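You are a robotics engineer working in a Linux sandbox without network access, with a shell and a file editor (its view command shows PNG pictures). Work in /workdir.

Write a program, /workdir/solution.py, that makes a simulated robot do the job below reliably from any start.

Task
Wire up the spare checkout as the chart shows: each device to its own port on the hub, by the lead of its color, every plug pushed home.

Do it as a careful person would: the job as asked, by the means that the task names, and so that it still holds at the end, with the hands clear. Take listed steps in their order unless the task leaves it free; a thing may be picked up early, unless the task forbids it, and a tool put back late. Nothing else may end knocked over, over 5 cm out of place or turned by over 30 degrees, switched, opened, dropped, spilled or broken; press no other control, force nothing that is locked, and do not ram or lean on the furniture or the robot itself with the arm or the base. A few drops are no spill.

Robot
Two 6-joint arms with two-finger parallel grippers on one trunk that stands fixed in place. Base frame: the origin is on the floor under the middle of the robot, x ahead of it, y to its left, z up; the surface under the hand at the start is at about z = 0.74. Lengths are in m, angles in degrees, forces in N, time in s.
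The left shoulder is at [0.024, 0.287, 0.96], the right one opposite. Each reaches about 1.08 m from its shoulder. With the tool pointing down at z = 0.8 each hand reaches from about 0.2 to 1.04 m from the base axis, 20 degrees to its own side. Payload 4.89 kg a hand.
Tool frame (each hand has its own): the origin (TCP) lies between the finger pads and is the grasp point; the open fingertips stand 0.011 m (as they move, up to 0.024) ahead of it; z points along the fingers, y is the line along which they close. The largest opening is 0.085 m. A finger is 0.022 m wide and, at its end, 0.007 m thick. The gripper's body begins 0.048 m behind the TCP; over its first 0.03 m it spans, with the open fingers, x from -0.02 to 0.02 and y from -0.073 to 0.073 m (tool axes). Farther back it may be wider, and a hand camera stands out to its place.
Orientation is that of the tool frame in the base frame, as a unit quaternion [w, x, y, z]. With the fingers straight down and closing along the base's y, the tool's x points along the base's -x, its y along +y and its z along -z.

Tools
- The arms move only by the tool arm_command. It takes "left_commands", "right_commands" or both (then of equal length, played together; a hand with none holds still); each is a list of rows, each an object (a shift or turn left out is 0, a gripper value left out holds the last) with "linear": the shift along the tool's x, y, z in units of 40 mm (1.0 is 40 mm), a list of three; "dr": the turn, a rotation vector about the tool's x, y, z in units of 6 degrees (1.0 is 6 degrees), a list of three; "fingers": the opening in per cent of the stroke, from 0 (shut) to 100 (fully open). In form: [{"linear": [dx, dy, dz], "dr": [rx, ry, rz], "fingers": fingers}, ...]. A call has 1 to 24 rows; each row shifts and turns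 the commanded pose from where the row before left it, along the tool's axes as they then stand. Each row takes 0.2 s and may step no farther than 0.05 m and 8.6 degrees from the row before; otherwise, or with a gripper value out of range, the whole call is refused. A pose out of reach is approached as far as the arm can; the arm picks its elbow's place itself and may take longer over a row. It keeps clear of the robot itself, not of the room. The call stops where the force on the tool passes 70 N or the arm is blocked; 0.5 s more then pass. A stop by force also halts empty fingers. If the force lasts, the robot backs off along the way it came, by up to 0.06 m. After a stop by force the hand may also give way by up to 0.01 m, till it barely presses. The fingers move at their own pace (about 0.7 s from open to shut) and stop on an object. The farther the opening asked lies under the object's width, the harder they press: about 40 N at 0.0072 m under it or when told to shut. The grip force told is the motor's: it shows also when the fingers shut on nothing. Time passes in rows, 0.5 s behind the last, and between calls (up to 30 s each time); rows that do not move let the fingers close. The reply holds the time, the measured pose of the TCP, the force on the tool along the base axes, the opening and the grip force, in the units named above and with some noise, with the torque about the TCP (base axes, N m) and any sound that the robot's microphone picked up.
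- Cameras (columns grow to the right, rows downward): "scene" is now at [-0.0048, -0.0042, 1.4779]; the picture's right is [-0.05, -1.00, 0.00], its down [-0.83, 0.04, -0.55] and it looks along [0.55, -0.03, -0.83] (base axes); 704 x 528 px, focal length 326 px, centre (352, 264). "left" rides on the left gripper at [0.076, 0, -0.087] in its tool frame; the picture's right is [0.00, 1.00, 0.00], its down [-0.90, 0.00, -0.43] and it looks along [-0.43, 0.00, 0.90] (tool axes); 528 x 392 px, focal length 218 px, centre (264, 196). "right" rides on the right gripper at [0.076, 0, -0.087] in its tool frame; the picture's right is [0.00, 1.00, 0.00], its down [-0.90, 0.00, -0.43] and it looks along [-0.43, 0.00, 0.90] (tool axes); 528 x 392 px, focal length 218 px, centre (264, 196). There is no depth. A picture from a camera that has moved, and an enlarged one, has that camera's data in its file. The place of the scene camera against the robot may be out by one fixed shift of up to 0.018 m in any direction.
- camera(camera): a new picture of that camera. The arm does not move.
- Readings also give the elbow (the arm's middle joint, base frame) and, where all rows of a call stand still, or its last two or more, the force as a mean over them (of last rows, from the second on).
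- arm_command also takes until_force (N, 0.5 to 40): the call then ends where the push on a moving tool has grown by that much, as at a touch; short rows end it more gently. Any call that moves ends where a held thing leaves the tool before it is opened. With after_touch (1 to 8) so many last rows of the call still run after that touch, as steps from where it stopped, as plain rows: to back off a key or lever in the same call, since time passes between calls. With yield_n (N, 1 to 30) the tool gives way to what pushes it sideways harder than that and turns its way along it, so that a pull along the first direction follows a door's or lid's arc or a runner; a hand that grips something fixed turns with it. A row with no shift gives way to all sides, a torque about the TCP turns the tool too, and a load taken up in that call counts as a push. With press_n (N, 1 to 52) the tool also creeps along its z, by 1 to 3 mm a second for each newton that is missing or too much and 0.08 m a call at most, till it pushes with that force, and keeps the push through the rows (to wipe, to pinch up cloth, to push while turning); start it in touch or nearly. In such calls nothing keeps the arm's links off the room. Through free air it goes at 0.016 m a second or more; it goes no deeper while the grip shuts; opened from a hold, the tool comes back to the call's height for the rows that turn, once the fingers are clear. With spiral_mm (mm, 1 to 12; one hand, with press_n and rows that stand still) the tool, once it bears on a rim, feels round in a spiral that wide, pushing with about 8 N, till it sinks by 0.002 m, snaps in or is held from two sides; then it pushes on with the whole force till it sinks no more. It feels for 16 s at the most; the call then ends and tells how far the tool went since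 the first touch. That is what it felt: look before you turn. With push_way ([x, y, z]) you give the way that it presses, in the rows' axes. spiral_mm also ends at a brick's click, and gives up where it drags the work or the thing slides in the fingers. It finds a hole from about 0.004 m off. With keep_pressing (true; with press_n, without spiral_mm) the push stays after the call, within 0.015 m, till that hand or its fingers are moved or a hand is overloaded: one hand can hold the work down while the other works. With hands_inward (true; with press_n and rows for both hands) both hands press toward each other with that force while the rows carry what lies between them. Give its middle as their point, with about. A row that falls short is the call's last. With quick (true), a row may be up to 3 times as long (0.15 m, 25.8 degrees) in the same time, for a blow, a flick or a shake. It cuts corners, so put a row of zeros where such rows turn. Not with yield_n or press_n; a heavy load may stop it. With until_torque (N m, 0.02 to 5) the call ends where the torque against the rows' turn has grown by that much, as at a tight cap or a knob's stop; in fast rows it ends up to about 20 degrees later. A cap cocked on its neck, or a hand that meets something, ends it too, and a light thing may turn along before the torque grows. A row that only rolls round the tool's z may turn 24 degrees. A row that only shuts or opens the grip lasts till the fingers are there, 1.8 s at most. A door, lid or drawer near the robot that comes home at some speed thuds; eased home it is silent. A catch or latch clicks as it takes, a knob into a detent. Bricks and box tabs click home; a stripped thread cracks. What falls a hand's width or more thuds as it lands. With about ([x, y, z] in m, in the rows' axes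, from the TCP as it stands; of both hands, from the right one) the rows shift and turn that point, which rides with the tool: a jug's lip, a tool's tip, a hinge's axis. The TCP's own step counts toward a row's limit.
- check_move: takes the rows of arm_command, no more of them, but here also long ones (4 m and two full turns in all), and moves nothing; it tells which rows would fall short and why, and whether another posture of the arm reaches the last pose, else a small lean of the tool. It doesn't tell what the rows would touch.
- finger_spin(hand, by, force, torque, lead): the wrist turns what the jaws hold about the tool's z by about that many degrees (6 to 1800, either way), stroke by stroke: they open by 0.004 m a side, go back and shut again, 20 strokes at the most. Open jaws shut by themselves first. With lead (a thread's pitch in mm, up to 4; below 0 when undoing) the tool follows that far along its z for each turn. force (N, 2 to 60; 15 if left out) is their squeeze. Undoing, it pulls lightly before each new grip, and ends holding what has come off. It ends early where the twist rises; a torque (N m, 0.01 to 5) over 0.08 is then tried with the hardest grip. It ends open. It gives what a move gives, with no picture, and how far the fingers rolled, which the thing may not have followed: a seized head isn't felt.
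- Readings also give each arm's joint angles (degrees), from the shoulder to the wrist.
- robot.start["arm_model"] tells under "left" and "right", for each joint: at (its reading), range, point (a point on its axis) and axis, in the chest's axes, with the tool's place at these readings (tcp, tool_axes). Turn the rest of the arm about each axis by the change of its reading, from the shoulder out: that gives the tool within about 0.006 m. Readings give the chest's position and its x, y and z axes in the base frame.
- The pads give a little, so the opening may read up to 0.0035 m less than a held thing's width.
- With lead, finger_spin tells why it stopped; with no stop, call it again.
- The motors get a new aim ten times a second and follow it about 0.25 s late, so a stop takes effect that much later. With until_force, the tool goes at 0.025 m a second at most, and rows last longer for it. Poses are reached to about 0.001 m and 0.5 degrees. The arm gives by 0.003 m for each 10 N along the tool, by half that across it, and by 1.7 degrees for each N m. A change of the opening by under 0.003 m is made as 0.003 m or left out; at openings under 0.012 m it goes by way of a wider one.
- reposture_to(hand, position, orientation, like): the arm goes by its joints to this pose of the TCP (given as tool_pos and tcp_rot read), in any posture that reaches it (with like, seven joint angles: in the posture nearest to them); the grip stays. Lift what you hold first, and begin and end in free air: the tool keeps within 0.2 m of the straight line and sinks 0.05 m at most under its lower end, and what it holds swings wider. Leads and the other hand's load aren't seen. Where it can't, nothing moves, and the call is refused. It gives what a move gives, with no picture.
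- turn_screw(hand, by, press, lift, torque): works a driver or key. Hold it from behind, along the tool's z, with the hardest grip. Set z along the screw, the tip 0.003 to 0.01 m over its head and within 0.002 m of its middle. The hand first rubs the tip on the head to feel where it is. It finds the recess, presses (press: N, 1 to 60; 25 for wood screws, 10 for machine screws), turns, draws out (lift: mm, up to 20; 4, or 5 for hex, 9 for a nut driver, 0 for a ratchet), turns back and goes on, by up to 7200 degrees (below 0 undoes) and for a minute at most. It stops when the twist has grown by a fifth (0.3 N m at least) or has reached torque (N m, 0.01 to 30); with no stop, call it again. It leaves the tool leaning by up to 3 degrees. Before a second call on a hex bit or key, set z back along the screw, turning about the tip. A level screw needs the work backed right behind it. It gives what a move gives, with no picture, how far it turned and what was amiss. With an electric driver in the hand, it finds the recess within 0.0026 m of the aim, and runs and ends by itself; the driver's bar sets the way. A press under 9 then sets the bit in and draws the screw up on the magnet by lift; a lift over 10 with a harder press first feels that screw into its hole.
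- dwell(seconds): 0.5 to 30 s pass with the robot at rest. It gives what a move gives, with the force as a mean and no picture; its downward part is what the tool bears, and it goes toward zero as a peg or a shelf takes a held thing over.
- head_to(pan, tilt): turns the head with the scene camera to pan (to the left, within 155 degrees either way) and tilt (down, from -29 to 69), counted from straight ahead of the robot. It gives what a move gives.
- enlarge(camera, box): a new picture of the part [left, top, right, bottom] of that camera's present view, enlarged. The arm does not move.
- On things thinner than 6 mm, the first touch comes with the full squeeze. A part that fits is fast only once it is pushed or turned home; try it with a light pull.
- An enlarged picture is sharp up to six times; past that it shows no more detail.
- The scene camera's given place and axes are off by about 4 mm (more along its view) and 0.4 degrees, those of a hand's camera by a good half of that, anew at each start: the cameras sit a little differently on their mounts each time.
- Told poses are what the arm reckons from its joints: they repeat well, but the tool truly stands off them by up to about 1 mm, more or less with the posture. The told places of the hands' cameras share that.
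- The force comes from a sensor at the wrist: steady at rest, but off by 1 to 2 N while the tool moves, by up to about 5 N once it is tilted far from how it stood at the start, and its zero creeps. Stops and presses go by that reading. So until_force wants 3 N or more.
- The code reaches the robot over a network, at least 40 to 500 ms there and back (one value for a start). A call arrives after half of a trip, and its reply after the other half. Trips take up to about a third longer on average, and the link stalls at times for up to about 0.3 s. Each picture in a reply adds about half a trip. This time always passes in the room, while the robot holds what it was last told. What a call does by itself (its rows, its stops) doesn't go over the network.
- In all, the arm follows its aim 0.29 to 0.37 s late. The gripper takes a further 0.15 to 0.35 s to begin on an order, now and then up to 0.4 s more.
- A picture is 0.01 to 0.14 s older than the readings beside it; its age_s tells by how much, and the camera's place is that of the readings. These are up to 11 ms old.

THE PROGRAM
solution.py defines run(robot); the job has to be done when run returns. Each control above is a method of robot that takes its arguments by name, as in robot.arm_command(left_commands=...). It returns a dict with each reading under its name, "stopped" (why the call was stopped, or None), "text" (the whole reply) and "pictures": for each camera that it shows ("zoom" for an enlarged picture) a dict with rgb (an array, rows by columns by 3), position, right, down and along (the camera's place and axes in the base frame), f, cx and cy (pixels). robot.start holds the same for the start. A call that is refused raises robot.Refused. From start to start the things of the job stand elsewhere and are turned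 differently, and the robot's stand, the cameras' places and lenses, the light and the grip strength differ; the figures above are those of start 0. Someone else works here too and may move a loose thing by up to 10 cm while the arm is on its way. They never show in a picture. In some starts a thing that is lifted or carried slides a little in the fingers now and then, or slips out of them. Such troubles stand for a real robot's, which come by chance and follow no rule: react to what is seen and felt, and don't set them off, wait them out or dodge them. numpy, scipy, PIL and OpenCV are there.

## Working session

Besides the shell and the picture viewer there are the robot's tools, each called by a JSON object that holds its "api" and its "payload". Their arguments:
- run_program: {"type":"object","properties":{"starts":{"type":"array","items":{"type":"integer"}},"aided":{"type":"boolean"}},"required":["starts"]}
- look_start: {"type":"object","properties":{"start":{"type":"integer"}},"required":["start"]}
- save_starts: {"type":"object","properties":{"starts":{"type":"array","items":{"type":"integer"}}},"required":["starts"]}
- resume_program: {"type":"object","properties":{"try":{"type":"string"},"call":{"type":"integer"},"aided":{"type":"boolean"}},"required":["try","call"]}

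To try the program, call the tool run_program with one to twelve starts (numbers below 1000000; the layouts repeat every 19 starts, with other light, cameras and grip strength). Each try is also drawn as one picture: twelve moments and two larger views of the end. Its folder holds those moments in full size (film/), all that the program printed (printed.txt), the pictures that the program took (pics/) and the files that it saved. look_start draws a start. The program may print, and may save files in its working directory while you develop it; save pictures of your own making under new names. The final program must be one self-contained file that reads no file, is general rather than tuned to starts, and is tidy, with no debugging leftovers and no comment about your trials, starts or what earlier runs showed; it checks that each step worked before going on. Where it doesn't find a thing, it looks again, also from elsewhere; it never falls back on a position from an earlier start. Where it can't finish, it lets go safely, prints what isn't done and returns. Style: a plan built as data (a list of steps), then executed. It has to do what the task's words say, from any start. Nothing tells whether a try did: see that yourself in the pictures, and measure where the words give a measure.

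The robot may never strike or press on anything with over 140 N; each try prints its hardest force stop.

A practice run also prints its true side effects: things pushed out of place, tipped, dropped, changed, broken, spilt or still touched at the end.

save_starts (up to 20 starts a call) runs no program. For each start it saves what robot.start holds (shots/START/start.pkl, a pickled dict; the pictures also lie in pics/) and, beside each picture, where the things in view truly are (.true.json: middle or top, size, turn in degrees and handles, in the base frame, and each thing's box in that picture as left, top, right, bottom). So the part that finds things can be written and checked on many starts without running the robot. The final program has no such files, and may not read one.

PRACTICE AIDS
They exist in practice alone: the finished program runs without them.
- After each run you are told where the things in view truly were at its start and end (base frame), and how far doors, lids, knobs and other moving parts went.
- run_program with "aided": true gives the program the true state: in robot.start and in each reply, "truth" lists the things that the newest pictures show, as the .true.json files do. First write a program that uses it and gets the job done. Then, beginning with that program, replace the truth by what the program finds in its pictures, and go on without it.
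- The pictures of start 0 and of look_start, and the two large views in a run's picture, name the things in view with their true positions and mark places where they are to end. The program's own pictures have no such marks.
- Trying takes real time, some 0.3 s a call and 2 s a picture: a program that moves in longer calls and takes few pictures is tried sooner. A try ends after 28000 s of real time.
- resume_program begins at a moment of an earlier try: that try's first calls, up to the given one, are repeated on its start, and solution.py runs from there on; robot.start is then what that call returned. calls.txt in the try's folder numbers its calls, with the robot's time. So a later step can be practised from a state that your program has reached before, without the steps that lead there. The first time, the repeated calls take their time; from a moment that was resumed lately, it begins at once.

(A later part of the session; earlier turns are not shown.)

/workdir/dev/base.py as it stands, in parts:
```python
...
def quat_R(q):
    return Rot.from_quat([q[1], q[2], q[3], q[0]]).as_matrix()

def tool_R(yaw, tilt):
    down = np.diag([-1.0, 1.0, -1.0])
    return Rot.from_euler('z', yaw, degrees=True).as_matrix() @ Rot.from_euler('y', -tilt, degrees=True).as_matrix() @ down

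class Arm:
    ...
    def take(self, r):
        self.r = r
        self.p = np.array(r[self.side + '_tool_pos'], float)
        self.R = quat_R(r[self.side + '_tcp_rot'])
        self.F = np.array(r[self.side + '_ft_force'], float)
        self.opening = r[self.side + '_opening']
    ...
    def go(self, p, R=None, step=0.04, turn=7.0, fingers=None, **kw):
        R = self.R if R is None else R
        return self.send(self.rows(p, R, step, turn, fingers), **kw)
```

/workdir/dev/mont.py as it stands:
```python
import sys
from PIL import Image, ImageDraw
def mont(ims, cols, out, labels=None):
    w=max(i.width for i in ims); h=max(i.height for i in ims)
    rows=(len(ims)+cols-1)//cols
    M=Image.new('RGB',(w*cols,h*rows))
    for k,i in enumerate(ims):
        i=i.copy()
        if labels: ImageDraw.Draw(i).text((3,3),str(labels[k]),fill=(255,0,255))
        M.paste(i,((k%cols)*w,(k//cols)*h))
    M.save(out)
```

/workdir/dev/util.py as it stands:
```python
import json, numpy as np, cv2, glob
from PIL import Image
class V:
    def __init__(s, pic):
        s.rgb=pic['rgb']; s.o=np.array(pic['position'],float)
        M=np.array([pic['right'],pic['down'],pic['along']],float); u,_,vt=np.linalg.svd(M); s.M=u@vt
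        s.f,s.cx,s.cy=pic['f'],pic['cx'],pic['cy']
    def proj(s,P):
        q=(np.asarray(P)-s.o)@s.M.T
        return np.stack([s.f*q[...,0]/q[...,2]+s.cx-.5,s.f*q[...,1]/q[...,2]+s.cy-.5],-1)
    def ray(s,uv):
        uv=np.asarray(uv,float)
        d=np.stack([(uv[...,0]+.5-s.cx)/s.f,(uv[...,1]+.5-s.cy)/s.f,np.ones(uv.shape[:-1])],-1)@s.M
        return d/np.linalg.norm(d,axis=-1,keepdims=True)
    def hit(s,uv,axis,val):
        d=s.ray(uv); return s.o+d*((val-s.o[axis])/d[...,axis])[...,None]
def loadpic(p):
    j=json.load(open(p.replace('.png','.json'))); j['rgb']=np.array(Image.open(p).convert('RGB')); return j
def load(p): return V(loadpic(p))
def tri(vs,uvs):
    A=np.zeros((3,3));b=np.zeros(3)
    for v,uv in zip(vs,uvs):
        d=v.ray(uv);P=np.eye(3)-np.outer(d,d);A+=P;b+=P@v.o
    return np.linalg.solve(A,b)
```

View /workdir/dev/a.png

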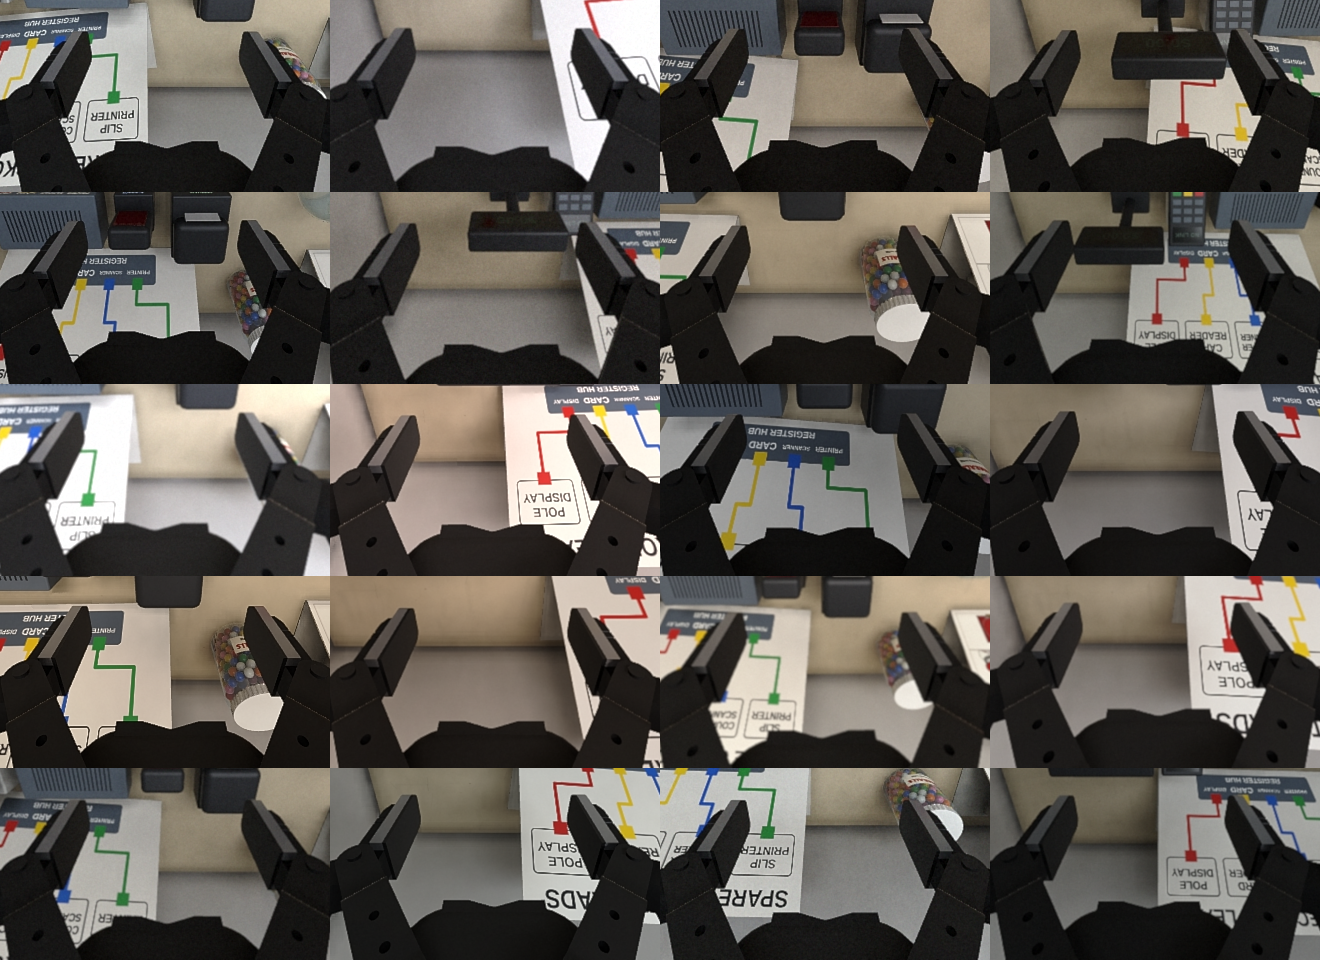

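```bash
cd /workdir; cat dev/base.py > solution.py; cat >> solution.py <<'E'

LOG = []
def zoom(robot, arm, tag, P=None, k=3.0, box=None):
    if box is None:
        q = arm.R.T @ (np.array(P) - arm.p) - np.array([0.076, 0, -0.087])
        M = np.array([[0, 1, 0], [-0.903, 0, -0.43], [-0.43, 0, 0.903]])
        q = M @ q
        u, v = 264 + 217.6 * q[0] / q[2], 196 + 217.6 * q[1] / q[2]
        w, h = 528 / k, 392 / k
        l, t = np.clip(u - w / 2, 0, 528 - w), np.clip(v - h / 2, 0, 392 - h)
        box = [int(l), int(t), int(l + w), int(t + h)]
    r = robot.enlarge(camera=arm.side, box=box)
    LOG.append(dict(tag=tag, side=arm.side, pic=r['pictures']['zoom'], r=dict(arm.r), keys=list(r.keys())))
    return r

def run(robot):
    L, R = Arm(robot, 'left'), Arm(robot, 'right')
    R.go([0.45, -0.36, 1.05], tool_R(0, 0))
    L.go([0.42, 0.1, 1.0], tool_R(0, 0))
    L.go([0.36, 0.3, 0.83], tool_R(0, 0))
    zoom(robot, L, 'fingers', box=[132, 150, 396, 346])
    zoom(robot, L, 'fingerA', box=[120, 210, 226, 290])
    zoom(robot, L, 'fingerB', box=[302, 210, 408, 290])
    port = np.array([0.55, -0.02, 0.77])
    for yaw, tilt, back, up in [(0, 20, .07, .03), (0, 20, .05, .08), (0, 20, .12, .02), (0, 35, .09, .04), (0, 0, .07, .03), (30, 20, .09, .04), (-30, 20, .09, .04), (-50, 20, .09, .06), (45, 10, .09, .06)]:
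        d = np.array([np.cos(np.radians(yaw)), np.sin(np.radians(yaw)), 0])
        L.go(port - back * d + [0, 0, up], tool_R(yaw, tilt))
        robot.dwell(seconds=0.5)
        zoom(robot, L, 'hub', port, 3.0)
    L.go([0.45, 0.1, 0.85], tool_R(0, 20))
    c = np.array([0.472, 0.265, 0.746])
    for yaw, tilt, back, up in [(7, 20, .0, .05), (7, 0, -.04, .05), (7, -10, -.03, .08), (70, 10, 0, .06), (-60, 10, 0, .06)]:
        d = np.array([np.cos(np.radians(yaw)), np.sin(np.radians(yaw)), 0])
        if back < 0: up += .04
        L.go(c - back * d + [0, 0, up], tool_R(yaw, tilt))
        robot.dwell(seconds=0.5)
        zoom(robot, L, 'green', c, 4.0)
    L.go(c + [0, 0, .06], tool_R(7, 20))
    for f in (60, 45, 35, 21, 0):
        r = L.go(L.p, L.R, fingers=f)
        r = robot.dwell(seconds=1); L.take(r)
        print(f, L.opening)
        zoom(robot, L, 'open%d' % f, box=[176, 150, 352, 281])
    pickle.dump(LOG, open('log.pkl', 'wb'))
    print(LOG[0]['keys'])
E
```

```text
(no output)
```

{"api": "run_program", "payload": {"starts": [0]}}

```text
start 0: the program ran to its end; ended at 70 s after 65 calls; force stops 0; side effects: none; picture: runs/004_start0/film.png
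truly, at the start (base frame, m): green lead middle [0.366, 0.208, 0.744]; green plug middle [0.475, 0.164, 0.746], turned -86.0 degrees; green plug middle [0.472, 0.265, 0.746], turned -83.0 degrees; blue lead middle [0.369, 0.111, 0.743]; blue plug middle [0.443, 0.017, 0.746], turned -116.0 degrees; blue plug middle [0.488, 0.111, 0.746], turned -115.0 degrees; yellow lead middle [0.354, -0.095, 0.743]; yellow plug middle [0.456, -0.031, 0.747], turned -83.0 degrees; yellow plug middle [0.468, -0.134, 0.747], turned -83.0 degrees; red lead middle [0.37, -0.219, 0.743]; red plug middle [0.489, -0.217, 0.746], turned -115.0 degrees; red plug middle [0.445, -0.312, 0.746], turned -115.0 degrees; wiring chart middle [0.8, -0.087, 0.873], turned -84.0 degrees
truly, at the end (base frame, m): green lead middle [0.366, 0.208, 0.744]; green plug middle [0.475, 0.164, 0.746], turned -86.0 degrees; green plug middle [0.472, 0.265, 0.746], turned -83.0 degrees; blue lead middle [0.369, 0.111, 0.743]; blue plug middle [0.443, 0.017, 0.746], turned -116.0 degrees; blue plug middle [0.488, 0.111, 0.746], turned -115.0 degrees; yellow lead middle [0.354, -0.095, 0.743]; yellow plug middle [0.456, -0.031, 0.747], turned -83.0 degrees; yellow plug middle [0.468, -0.134, 0.747], turned -83.0 degrees; red lead middle [0.37, -0.219, 0.743]; red plug middle [0.489, -0.217, 0.746], turned -115.0 degrees; red plug middle [0.445, -0.312, 0.746], turned -115.0 degrees; machine lid middle [0.398, 0.48, 0.755], turned 90.0 degrees; globe middle [0.548, 0.505, 0.788], turned 90.0 degrees; lock knob middle [0.463, 0.61, 0.75], turned 90.0 degrees; sealing ring middle [0.343, 0.615, 0.746], turned 90.0 degrees
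60 0.0512
45 0.0384
35 0.0304
21 0.0184
0 0.0
['stopped', 'text', '2.00 times; it has an f, cx and cy of its own', 'pictures']
```

```bash
cd /workdir; cat > dev/show.py <<'E'
import sys,pickle; sys.path.insert(0,'/workdir/dev')
from mont import *
def show(path, idx=None, cols=3, out='/workdir/dev/a.png', scale=1.0):
    L=pickle.load(open(path,'rb'))
    idx=range(len(L)) if idx is None else idx
    ims=[Image.fromarray(L[i]['pic']['rgb']) for i in idx]
    ims=[im.rotate(180) if L[i].get('side')!='scene' else im for im,i in zip(ims,idx)]
    ims=[im.resize((int(im.width*scale),int(im.height*scale)),Image.LANCZOS) for im in ims]
    mont(ims,cols,out,[f"{i} {L[i]['tag']}" for i in idx])
E
python3 -c "
import sys; sys.path.insert(0,'dev')
from show import *
show('runs/004_start0/log.pkl',range(12)); show('runs/004_start0/log.pkl',range(12,22),out='dev/b.png')"
```

```text
(no output)
```

View /workdir/dev/a.png

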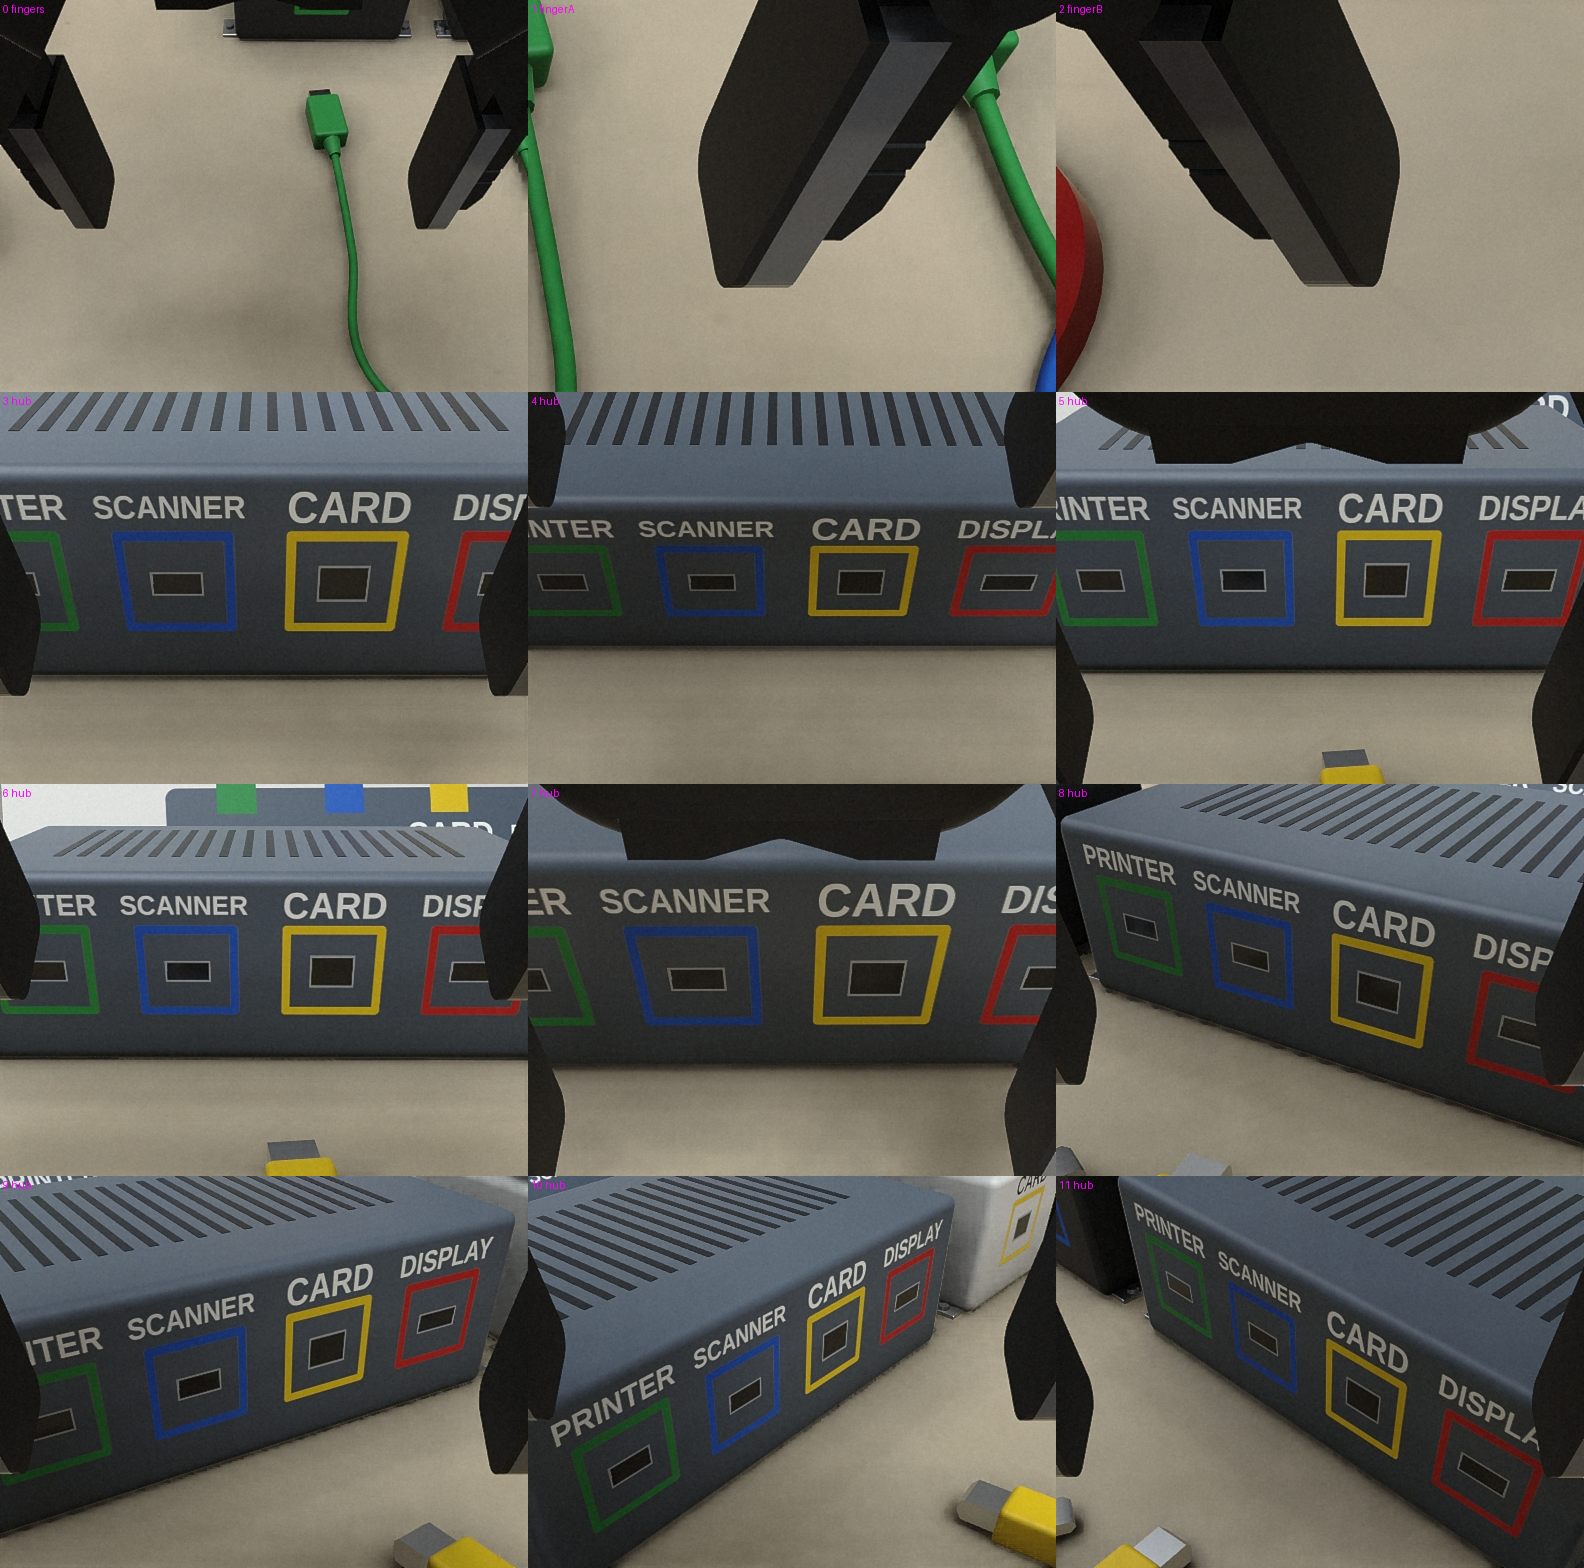

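View /workdir/dev/b.png

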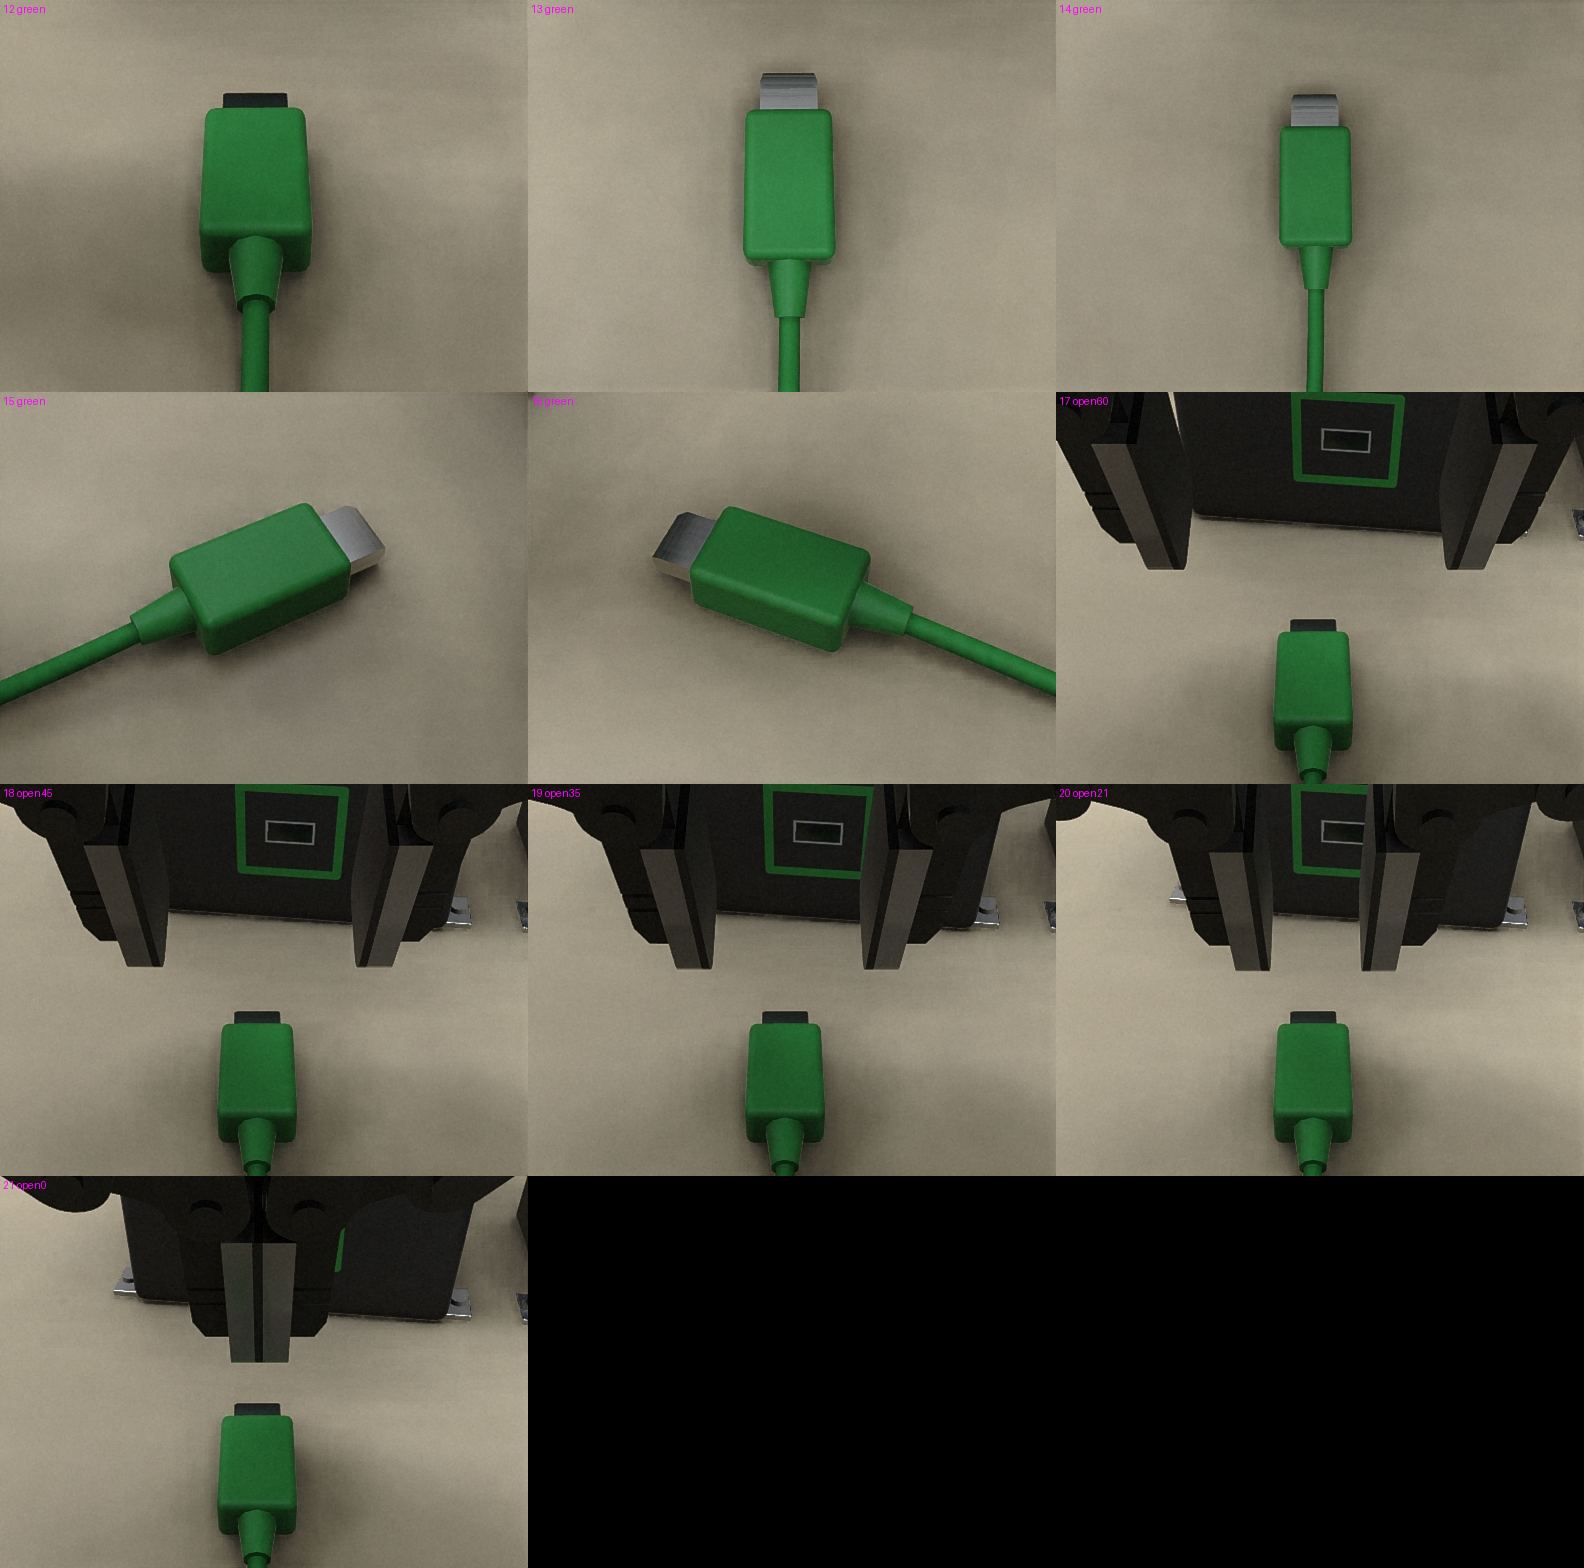

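```bash
cd /workdir; cat > dev/ba.py <<'E'
import sys,pickle; sys.path.insert(0,'/workdir/dev')
from util import *
from base import quat_R
from scipy.optimize import least_squares
from scipy.ndimage import map_coordinates, gaussian_filter1d
from scipy.spatial.transform import Rotation as Rot
import copy
W=dict(green=[-.5,1,-.5],blue=[-.7,-.3,1],yellow=[.5,.5,-1],red=[1,-.5,-.5])
def adj(v,d):
    w=copy.copy(v); w.o=v.o+v.M.T@d[:3]; w.M=Rot.from_rotvec(-d[3:]).as_matrix()@v.M; return w
def rect(c,yaw,hw,hh,n=12):
    ex=np.array([-np.sin(yaw),np.cos(yaw),0]); ez=np.array([0,0,1.]); t=np.linspace(-.75,.75,n)[:,None]
    P=[];T=[];N=[]
    for s in (-1,1):
        P+= [c+s*hw*ex+t*hh*ez, c+s*hh*ez+t*hw*ex]; T+=[np.tile(ez,(n,1)),np.tile(ex,(n,1))]; N+=[np.tile(s*ex,(n,1)),np.tile(s*ez,(n,1))]
    return np.vstack(P),np.vstack(T),np.vstack(N)
def normals(v,P,T,N):
    a=v.proj(P); t=v.proj(P+1e-4*T)-a; t/=np.linalg.norm(t,axis=1)[:,None]; n=np.c_[-t[:,1],t[:,0]]
    n*=np.sign(((v.proj(P+1e-4*N)-a)*n).sum(1))[:,None]; return a,n
def find(S,a,n,rg,sign):
    s=np.arange(-rg,rg+.01,.25); Q=a[:,None]+s[None,:,None]*n[:,None]
    pr=map_coordinates(S,[Q[...,1],Q[...,0]],order=1,mode='nearest')
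    g=-sign*gaussian_filter1d(pr,3,axis=1,order=1,mode='nearest')
    k=g.argmax(1).clip(1,len(s)-2); i=np.arange(len(a))
    y0,y1,y2=g[i,k-1],g[i,k],g[i,k+1]
    off=s[k]+.25*(.5*(y0-y2)/np.minimum(y0-2*y1+y2,-1e-9)).clip(-1,1)
    h,w=S.shape
    ok=(y1>.6)&(k>1)&(k<len(s)-2)&(a[:,0]>5)&(a[:,0]<w-5)&(a[:,1]>5)&(a[:,1]<h-5)
    return a+off[:,None]*n,ok
if __name__=='__main__':
    L=pickle.load(open(sys.argv[1],'rb'))
    vs=[V(l['pic']) for l in L if l['tag']=='hub']
    cols=['green','blue','yellow','red']
    x=np.r_[np.zeros(6),0,np.array([[.55,y,.7715,.0163,.015] for y in (.049,.003,-.043,-.089)]).ravel(),.0025]
    def model(x,ci,inner):
        p=x[7+5*ci:12+5*ci]; return rect(p[:3],x[6],p[3]-inner*x[-1],p[4]-inner*x[-1])
    for rg in (14,10,6,4,3,3):
        obs=[]
        for vi,v in enumerate(vs):
            va=adj(v,x[:6])
            for ci,c in enumerate(cols):
                S=cv2.GaussianBlur(v.rgb.astype(np.float32),(0,0),.8)@np.float32(W[c])
                for inner in (0,1):
                    a,n=normals(va,*model(x,ci,inner)); q,ok=find(S,a,n,rg,-1 if inner else 1)
                    obs.append((vi,ci,inner,q,n,ok))
        def res(x,split=False):
            va=[adj(v,x[:6]) for v in vs]; m={(ci,i):model(x,ci,i)[0] for ci in range(4) for i in (0,1)}
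            r=[((va[vi].proj(m[ci,i])-q)*n).sum(1)[ok] for vi,ci,i,q,n,ok in obs]
            return r if split else np.concatenate(r)
        s=least_squares(res,x,loss='cauchy',f_scale=max(.7,rg/5),x_scale=1e-3); x=s.x
        print(rg,len(s.fun),np.median(abs(s.fun)))
    print('delta mm',x[:3]*1e3,'deg',np.degrees(x[3:6]),'yaw',np.degrees(x[6]),'line',x[-1]); print(np.round(x[7:-1].reshape(4,5),5))
    r=res(x,True)
    for vi in range(len(vs)): print(vi,np.median(abs(np.concatenate([a for a,o in zip(r,obs) if o[0]==vi]))))
    np.save(sys.argv[1].replace('log.pkl','delta.npy'),x)
E
python3 dev/ba.py runs/004_start0/log.pkl
```

```text
14 3006 0.24240863420497677
10 3016 0.2407879352053625
6 3016 0.2363658020037766
4 3015 0.22933684307603863
3 3014 0.22514600896509585
3 3014 0.225059099485782
delta mm [-0.27298083 -0.84097405 -3.03851463] deg [ 0.03254357 -0.08123435  0.09774789] yaw -0.21413896122830278 line 0.002619440762092595
[[ 0.54819  0.04951  0.77338  0.01603  0.01452]
 [ 0.54808  0.00348  0.77337  0.01605  0.01452]
 [ 0.54796 -0.04255  0.77334  0.01604  0.01452]
 [ 0.54781 -0.08856  0.77332  0.01602  0.01453]]
0 0.2451682349397989
1 0.17616769848345717
2 0.23411438729732342
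3 0.3931231919487729
4 0.17721311339533852
5 0.3041216149756761
6 0.3089679693443139
7 0.1291922193684457
8 0.2681965115116322
```

```bash
cd /workdir; cat > dev/fing.py <<'E'
from ba import *
L=pickle.load(open('runs/004_start0/log.pkl','rb')); x=np.load('runs/004_start0/delta.npy')
def toolview(l,d):
    v=adj(V(l['pic']),d); R=quat_R(l['r'][l['side']+'_tcp_rot']); p=np.array(l['r'][l['side']+'_tool_pos'])
    v.o=R.T@(v.o-p); v.M=v.M@R; return v
for l in L[:12]:
    v=toolview(l,np.zeros(6)); print(np.round(v.o,4),np.round(v.M[2],4), np.round(v.M[0],4))
for i in (1,2):
    v=toolview(L[i],x[:6]); g=cv2.GaussianBlur(v.rgb.max(2),(0,0),1)
    m=(g<95).astype(np.uint8); c=max(cv2.findContours(m,cv2.RETR_EXTERNAL,cv2.CHAIN_APPROX_NONE)[0],key=len)
    pts=cv2.approxPolyDP(c,1.2,True)[:,0].astype(float)
    sg=-1 if i==1 else 1
    for p in pts: print(p,np.round(v.hit(p,1,sg*.0426)*1e3,2),np.round(v.hit(p,0,.011)*1e3,2))
    print()
E
PYTHONPATH=dev python3 dev/fing.py
```

```text
Traceback (most recent call last):
  File "/workdir/dev/fing.py", line 1, in <module>
    from ba import *
  File "/workdir/dev/ba.py", line 2, in <module>
    from util import *
  File "/workdir/dev/util.py", line 1, in <module>
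    import json, numpy as np, cv2, glob
ModuleNotFoundError: No module named 'cv2'
```

```bash
cd /workdir; echo $PYTHONPATH; python3 dev/fing.py
```

```text
[ 0.0752  0.0002 -0.0872] [-4.328e-01  6.000e-04  9.015e-01] [ 3.e-04  1.e+00 -6.e-04]
[ 0.0751  0.0001 -0.0873] [-0.433   0.0018  0.9014] [ 2.0e-04  1.0e+00 -1.9e-03]
[ 0.0751 -0.0001 -0.0872] [-0.4329  0.0022  0.9014] [ 0.      1.     -0.0025]
[ 0.0753  0.001  -0.0869] [-0.4344 -0.0041  0.9007] [-2.0e-04  1.0e+00  4.4e-03]
[ 0.0754 -0.     -0.087 ] [-4.317e-01  2.000e-04  9.020e-01] [-1.e-04  1.e+00 -3.e-04]
[ 0.075   0.0005 -0.0875] [-4.287e-01 -3.000e-04  9.034e-01] [-7.e-04  1.e+00 -0.e+00]
[ 0.076   0.0005 -0.0869] [-4.323e-01  4.000e-04  9.017e-01] [-1.e-03  1.e+00 -9.e-04]
[ 0.0754  0.0005 -0.087 ] [-0.4329 -0.001   0.9014] [9.0e-04 1.0e+00 1.5e-03]
[ 0.075   0.0003 -0.0875] [-0.4303 -0.0046  0.9027] [-0.0025  1.      0.0039]
[ 0.0759 -0.     -0.0873] [-0.431   0.0032  0.9023] [ 0.0032  1.     -0.002 ]
[ 0.076  -0.0002 -0.0872] [-0.4325  0.0023  0.9016] [ 0.0012  1.     -0.002 ]
[ 0.0747  0.0005 -0.0874] [-0.4304 -0.0022  0.9026] [-9.e-04  1.e+00  2.e-03]
[19.  0.] [ 45.12 -42.6  -32.44] [ 11.   -87.71  28.49]
[13. 27.] [ 43.92 -42.6  -33.65] [ 11.   -84.54  21.82]
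[ 5. 50.] [ 43.05 -42.6  -34.88] [ 11.   -82.4   16.58]
[ 0. 57.] [ 42.92 -42.6  -35.45] [ 11.   -82.08  15.07]
[  0. 116.] [ 39.75 -42.6  -36.99] [ 11.   -75.14   3.48]
[  7. 125.] [ 38.88 -42.6  -36.7 ] [ 11.   -73.46   1.88]
[ 41. 193.] [ 33.06 -42.6  -35.88] [ 11.   -63.78  -8.99]
[ 59. 241.] [ 29.02 -42.6  -35.76] [ 11.   -58.46 -15.58]
[ 64. 249.] [ 28.18 -42.6  -35.57] [ 11.   -57.46 -16.6 ]
[ 77. 286.] [ 24.94 -42.6  -35.54] [ 11.   -53.91 -21.09]
[ 78. 292.] [ 24.5  -42.6  -35.63] [ 11.   -53.46 -21.78]
[ 74. 297.] [ 24.53 -42.6  -36.11] [ 11.   -53.49 -22.35]
[ 65. 299.] [ 25.15 -42.6  -36.92] [ 11.   -54.12 -22.57]
[ 59. 293.] [ 25.98 -42.6  -37.23] [ 11.   -55.   -21.89]
[ 56. 299.] [ 25.87 -42.6  -37.64] [ 11.   -54.88 -22.57]
[ 59. 302.] [ 25.45 -42.6  -37.49] [ 11.   -54.44 -22.91]
[ 65. 302.] [ 24.97 -42.6  -37.  ] [ 11.   -53.94 -22.91]
[ 83. 296.] [ 23.83 -42.6  -35.32] [ 11.   -52.8  -22.24]
[ 87. 302.] [ 23.12 -42.6  -35.15] [ 11.   -52.11 -22.91]
[ 65. 335.] [ 23.02 -42.6  -37.95] [ 11.   -52.01 -26.46]
[ 62. 334.] [ 23.33 -42.6  -38.16] [ 11.   -52.31 -26.36]
[ 58. 319.] [ 24.54 -42.6  -38.05] [ 11.   -53.5  -24.77]
[ 43. 340.] [ 24.53 -42.6  -39.79] [ 11.   -53.49 -26.97]
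[ 41. 345.] [ 24.4  -42.6  -40.08] [ 11.   -53.36 -27.48]
[ 56. 345.] [ 23.19 -42.6  -38.94] [ 11.   -52.17 -27.49]
[ 56. 348.] [ 23.01 -42.6  -39.03] [ 11.   -52.   -27.79]
[ 50. 357.] [ 22.99 -42.6  -39.74] [ 11.   -51.97 -28.69]
[ 45. 361.] [ 23.16 -42.6  -40.22] [ 11.   -52.14 -29.08]
[ 22. 368.] [ 24.59 -42.6  -42.06] [ 11.   -53.55 -29.76]
[  0. 379.] [ 25.63 -42.6  -43.82] [ 11.   -54.62 -30.81]
[  0. 391.] [ 24.98 -42.6  -44.13] [ 11.   -53.95 -31.93]
[297. 391.] [-12.6  -42.6  -11.43] [ 11.   -31.46 -32.  ]
[349. 269.] [-12.7 -42.6   6.1] [ 11.   -31.43 -19.16]
[356. 241.] [-11.48 -42.6    9.46] [ 11.   -31.86 -15.67]
[356. 208.] [ -7.93 -42.6   11.2 ] [ 11.   -33.17 -11.24]
[340. 119.] [  4.92 -42.6   11.3 ] [ 11.   -39.03   2.8 ]
[335. 107.] [  7.1  -42.6   10.55] [ 11.   -40.24   4.97]
[330. 104.] [  8.33 -42.6    9.38] [ 11.   -40.95   5.53]
[311. 105.] [ 11.52 -42.6    4.61] [ 11.   -42.93   5.35]
[308. 107.] [ 11.82 -42.6    3.81] [ 11.   -43.13   4.98]
[264. 108.] [ 18.2  -42.6   -5.46] [ 11.   -47.77   4.82]
[234. 152.] [ 18.4  -42.6  -12.48] [ 11.   -47.94  -2.76]
[212. 153.] [ 20.93 -42.6  -15.93] [ 11.   -50.08  -2.92]
[173. 183.] [ 22.89 -42.6  -22.32] [ 11.   -51.88  -7.56]
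[152. 213.] [ 22.89 -42.6  -25.85] [ 11.   -51.88 -11.87]
[151. 220.] [ 22.51 -42.6  -26.2 ] [ 11.   -51.52 -12.83]
[144. 224.] [ 22.92 -42.6  -27.11] [ 11.   -51.91 -13.37]
[132. 241.] [ 22.93 -42.6  -28.95] [ 11.   -51.92 -15.6 ]
[130. 250.] [ 22.52 -42.6  -29.45] [ 11.   -51.54 -16.75]
[122. 255.] [ 22.95 -42.6  -30.43] [ 11.   -51.93 -17.37]
[109. 274.] [ 22.92 -42.6  -32.29] [ 11.   -51.91 -19.69]
[102. 281.] [ 23.1  -42.6  -33.16] [ 11.   -52.09 -20.51]
[ 86. 261.] [ 25.71 -42.6  -34.02] [ 11.   -54.72 -18.11]
[ 51. 174.] [ 33.48 -42.6  -34.54] [ 11.   -64.41  -6.16]
[ 23. 118.] [ 38.38 -42.6  -35.28] [ 11.   -72.5    3.11]
[ 21. 111.] [ 38.88 -42.6  -35.25] [ 11.   -73.45   4.38]
[ 16. 104.] [ 39.54 -42.6  -35.45] [ 11.   -74.73   5.67]
[ 3. 69.] [ 42.12 -42.6  -35.54] [ 11.   -80.23  12.54]
[ 7. 50.] [ 42.95 -42.6  -34.73] [ 11.   -82.17  16.58]
[12. 44.] [ 43.04 -42.6  -34.18] [ 11.   -82.37  17.91]
[13. 36.] [ 43.43 -42.6  -33.88] [ 11.   -83.31  19.72]
[21. 18.] [ 44.03 -42.6  -32.75] [ 11.   -84.83  23.97]
[23.  0.] [ 44.93 -42.6  -32.1 ] [ 11.   -87.2   28.49]

[207. 108.] [ 8.57 42.6   8.01] [11.   41.07  4.54]
[202. 119.] [ 6.56 42.6   8.75] [11.   39.89  2.57]
[185. 209.] [-6.25 42.6   8.81] [ 11.    33.7  -11.53]
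[185. 242.] [-9.76 42.6   7.17] [ 11.    32.33 -15.93]
[192. 269.] [-10.95  42.6    4.03] [ 11.    31.88 -19.28]
[246. 391.] [-10.97  42.6  -13.02] [ 11.    31.88 -32.1 ]
[527. 391.] [ 23.93  42.6  -43.39] [ 11.    53.05 -32.18]
[527. 370.] [ 25.08  42.6  -42.85] [ 11.    54.23 -30.21]
[511. 364.] [ 24.22  42.6  -41.6 ] [ 11.    53.34 -29.63]
[500. 362.] [ 23.48  42.6  -40.78] [ 11.    52.6  -29.43]
[496. 358.] [ 23.39  42.6  -40.38] [ 11.    52.52 -29.04]
[422. 255.] [ 23.46  42.6  -31.2 ] [ 11.    52.58 -17.66]
[414. 250.] [ 23.06  42.6  -30.26] [ 11.    52.19 -17.03]
[414. 244.] [ 23.46  42.6  -30.07] [ 11.    52.58 -16.28]
[401. 226.] [ 23.46  42.6  -28.18] [ 11.    52.58 -13.93]
[394. 222.] [ 23.08  42.6  -27.3 ] [ 11.    52.21 -13.39]
[393. 215.] [ 23.46  42.6  -26.97] [ 11.    52.58 -12.44]
[369. 182.] [ 23.46  42.6  -23.14] [11.   52.58 -7.73]
[330. 153.] [ 21.58  42.6  -17.04] [11.   50.79 -3.23]
[311. 153.] [ 19.45  42.6  -14.24] [11.   48.9  -3.22]
[279. 108.] [19.25 42.6  -7.22] [11.   48.73  4.5 ]
[237. 108.] [13.46 42.6   1.03] [11.   44.26  4.53]
[229. 105.] [12.51 42.6   2.92] [11.   43.6   5.08]
[211. 105.] [ 9.56 42.6   7.15] [11.   41.68  5.09]
```

```bash
cd /workdir; cat > dev/cols.py <<'E'
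from util import *
import pickle
np.set_printoptions(linewidth=200,suppress=True,precision=2)
for s in range(19):
    st=pickle.load(open(f'shots/{s}/start.pkl','rb'))
    for cam in ('scene','left','right'):
        v=V(st['pictures'][cam]); t=json.load(open(f'shots/{s}/pics/000_{cam}.true.json'))['things']
        out={}; tab=[]
        for th in t:
            if 'plug' in th['name']:
                c=np.array(th['centre']); l,tp,r,b=th['box']; P=v.rgb[tp:b+1,l:r+1].reshape(-1,3).astype(float)
                if len(P)<10: continue
                sat=(P.max(1)-P.min(1)); k=np.argsort(-sat)[:max(3,len(P)//6)]
                out[th['name'].split()[0]]=np.median(P[k],0)
                tab.append(np.median(v.rgb[max(0,tp-12):b+12,max(0,l-12):r+12].reshape(-1,3),0))
        if tab:
            T=np.median(tab,0)
            print(s,cam[:2],T.astype(int),' '.join(f'{k[0]}{np.round(c/T,2)}' for k,c in out.items()))
E
python3 dev/cols.py
```

```text
0 sc [162 150 132] g[0.36 0.9  0.57] b[0.29 0.58 1.31] y[1.35 1.23 0.35] r[0.96 0.25 0.26]
0 le [160 154 135] g[0.51 0.97 0.74] b[0.38 0.68 1.37] y[1.36 1.23 0.32] r[0.95 0.27 0.3 ]Traceback (most recent call last):
  File "/workdir/dev/cols.py", line 11, in <module>
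    c=np.array(th['centre']); l,tp,r,b=th['box']; P=v.rgb[tp:b+1,l:r+1].reshape(-1,3).astype(float)
                                       ~~^^^^^^^
KeyError: 'box'
```

```bash
cd /workdir; sed -i "s/if 'plug' in th\['name'\]:/if 'plug' in th['name'] and 'box' in th:/" dev/cols.py; python3 dev/cols.py
```

```text
0 sc [162 150 132] g[0.36 0.9  0.57] b[0.29 0.58 1.31] y[1.35 1.23 0.35] r[0.96 0.25 0.26]
0 le [160 154 135] g[0.51 0.97 0.74] b[0.38 0.68 1.37] y[1.36 1.23 0.32] r[0.95 0.27 0.3 ]
1 sc [159 144 121] g[0.34 0.9  0.53] b[0.27 0.58 1.31] y[1.29 1.17 0.29] r[0.97 0.24 0.25]
1 le [149 135 115] g[0.44 0.95 0.64] b[0.36 0.67 1.39] y[1.33 1.19 0.24]
1 ri [163 149 125] g[0.46 0.9  0.65] b[0.36 0.62 1.27] y[1.31 1.22 0.52] r[1.01 0.29 0.31]
2 sc [154 143 125] g[0.38 0.94 0.56] b[0.28 0.57 1.33] y[1.3  1.17 0.33] r[0.91 0.25 0.26]
2 le [140 130 117] g[0.43 1.01 0.66] b[0.29 0.61 1.35] y[1.3  1.18 0.23]
2 ri [168 154 135] b[0.37 0.64 1.25] y[1.32 1.22 0.51] r[0.98 0.33 0.37]
3 sc [202 182 148] g[0.32 0.84 0.49] b[0.28 0.59 1.33] y[1.26 1.22 0.28] r[1.   0.26 0.27]
3 le [153 138 116] g[0.44 0.96 0.65] b[0.28 0.59 1.32] y[1.34 1.21 0.27]
3 ri [151 143 121] g[0.36 0.83 0.53] b[0.39 0.66 1.31] y[1.31 1.2  0.43] r[0.96 0.26 0.27]
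4 sc [181 164 144] g[0.4  0.99 0.65] b[0.31 0.64 1.43] y[1.28 1.19 0.36] r[0.99 0.29 0.31]
4 le [211 196 173] g[0.58 1.05 0.84] b[0.41 0.72 1.46] y[1.21 1.19 0.35] r[0.87 0.28 0.31]
4 ri [228 193 164] g[0.6  1.05 0.85] b[0.51 0.75 1.35] y[1.12 1.24 0.61] r[1.09 0.55 0.64]
5 sc [127 116  98] g[0.31 0.84 0.48] b[0.31 0.59 1.42] y[1.38 1.28 0.34] r[0.96 0.22 0.24]
5 le [120 113 100] g[0.38 0.91 0.58] b[0.31 0.61 1.39] y[1.36 1.24 0.25] r[1.06 0.26 0.27]
5 ri [156 142 126] g[0.42 0.91 0.62] b[0.94 0.91 0.64] y[1.38 1.29 0.6 ] r[0.99 0.31 0.34]
6 sc [169 145 106] g[0.32 0.81 0.47] b[0.26 0.55 1.29] y[1.37 1.28 0.3 ] r[1.04 0.28 0.28]
6 le [156 137 111] g[0.47 0.89 0.65] b[0.35 0.64 1.38] y[1.33 1.23 0.28]
6 ri [179 155 129] b[0.98 0.98 1.  ]
7 sc [143 127 106] g[0.36 0.93 0.55] b[0.26 0.58 1.34] y[1.29 1.17 0.29] r[0.94 0.23 0.22]
7 le [173 156 130] g[0.5  1.   0.72] b[0.33 0.64 1.38] y[1.22 1.11 0.28] r[0.97 0.26 0.27]
7 ri [186 170 147] b[0.77 0.77 0.78] y[1.26 1.23 0.57]
8 sc [156 144 119] g[0.38 0.96 0.57] b[0.28 0.58 1.33] y[1.3  1.19 0.34] r[0.93 0.24 0.24]
8 le [144 134 113] g[0.47 0.99 0.72] b[0.34 0.63 1.38] y[1.32 1.19 0.3 ] r[0.95 0.23 0.26]
8 ri [155 149 133] b[0.48 0.74 1.38] y[1.38 1.29 0.56] r[0.77 0.77 0.76]
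9 sc [135 129 110] g[0.34 0.9  0.54] b[0.26 0.54 1.3 ] y[1.24 1.14 0.32] r[0.86 0.2  0.22]
9 le [163 155 136] g[0.48 0.96 0.71] b[0.35 0.63 1.35] y[1.26 1.15 0.29]
9 ri [135 129 113] g[0.4  0.88 0.58] b[0.39 0.66 1.32] y[1.24 1.13 0.42] r[0.88 0.22 0.25]
10 sc [149 141 122] g[0.36 0.95 0.56] b[0.29 0.61 1.39] y[1.34 1.22 0.28] r[1.02 0.24 0.25]
10 le [133 123 104] g[0.49 1.01 0.74] b[0.29 0.61 1.38] y[1.35 1.23 0.25] r[1.04 0.26 0.26]
10 ri [156 145 122] g[0.44 0.94 0.66] b[0.36 0.67 1.38] y[1.32 1.23 0.48] r[1.02 0.31 0.34]
11 sc [175 159 131] g[0.41 0.96 0.59] b[0.34 0.68 1.44] y[1.24 1.14 0.27] r[0.97 0.25 0.26]
11 le [200 175 141] g[0.6  1.08 0.84] b[0.9  0.9  0.91] y[0.9  0.79 0.16]
11 ri [165 155 132] b[0.16 0.3  0.65] y[1.31 1.25 0.54]
12 sc [189 171 151] g[0.38 0.89 0.59] b[0.29 0.59 1.29] y[1.3  1.26 0.36] r[0.92 0.25 0.26]
12 le [180 172 160] g[0.49 0.94 0.71] b[0.37 0.65 1.31] y[0.92 0.82 0.18]
12 ri [189 180 169] g[0.43 0.88 0.64] b[0.39 0.65 1.25] y[1.26 1.24 0.6 ] r[0.93 0.28 0.31]
13 sc [129 124 109] g[0.39 0.98 0.59] b[0.26 0.56 1.35] y[1.37 1.27 0.31] r[1.01 0.25 0.26]
13 le [157 144 124] g[0.54 1.05 0.77] b[0.38 0.69 1.44] y[1.38 1.26 0.28] r[0.56 0.15 0.14]
13 ri [157 148 129] y[0.45 0.36 0.08] r[1.08 0.66 0.71]
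14 sc [149 139 115] g[0.32 0.81 0.48] b[0.3  0.6  1.38] y[1.26 1.17 0.35] r[0.97 0.25 0.26]
14 le [147 131 106] g[0.41 0.99 0.62]
14 ri [166 153 130] g[0.35 0.85 0.51] b[0.38 0.67 1.34] y[1.29 1.18 0.39] r[1.02 0.33 0.35]
15 sc [167 149 125] g[0.36 0.91 0.57] b[0.29 0.62 1.37] y[1.28 1.21 0.29] r[0.94 0.23 0.24]
15 le [172 159 145] g[0.42 0.91 0.63]
15 ri [156 148 137] y[1.23 1.21 0.64] r[1.04 0.5  0.57]
16 sc [169 171 150] g[0.37 0.9  0.56] b[0.29 0.6  1.32] y[1.35 1.25 0.35] r[0.94 0.25 0.27]
16 le [165 158 137] g[0.52 1.01 0.8 ] b[0.36 0.68 1.45] y[1.29 1.2  0.28] r[0.61 0.16 0.15]
17 sc [154 148 123] g[0.39 0.99 0.63] b[0.27 0.58 1.34] y[1.3  1.22 0.3 ] r[0.95 0.24 0.26]
17 le [200 187 153] g[0.48 1.01 0.72] b[0.33 0.63 1.35] y[1.27 1.18 0.28] r[1.04 0.28 0.29]
17 ri [222 199 161] b[0.38 0.64 1.3 ] y[1.15 1.2  0.5 ] r[0.96 0.3  0.33]
18 sc [120 112  96] g[0.32 0.82 0.48] b[0.27 0.56 1.35] y[1.35 1.24 0.34] r[0.82 0.19 0.2 ]
18 le [122 114 102] g[0.42 0.9  0.6 ] b[0.36 0.66 1.37] y[0.76 0.66 0.23]
18 ri [121 116 106] g[0.74 0.73 0.68] b[0.35 0.62 1.28] y[1.43 1.31 0.44] r[0.88 0.21 0.22]
```

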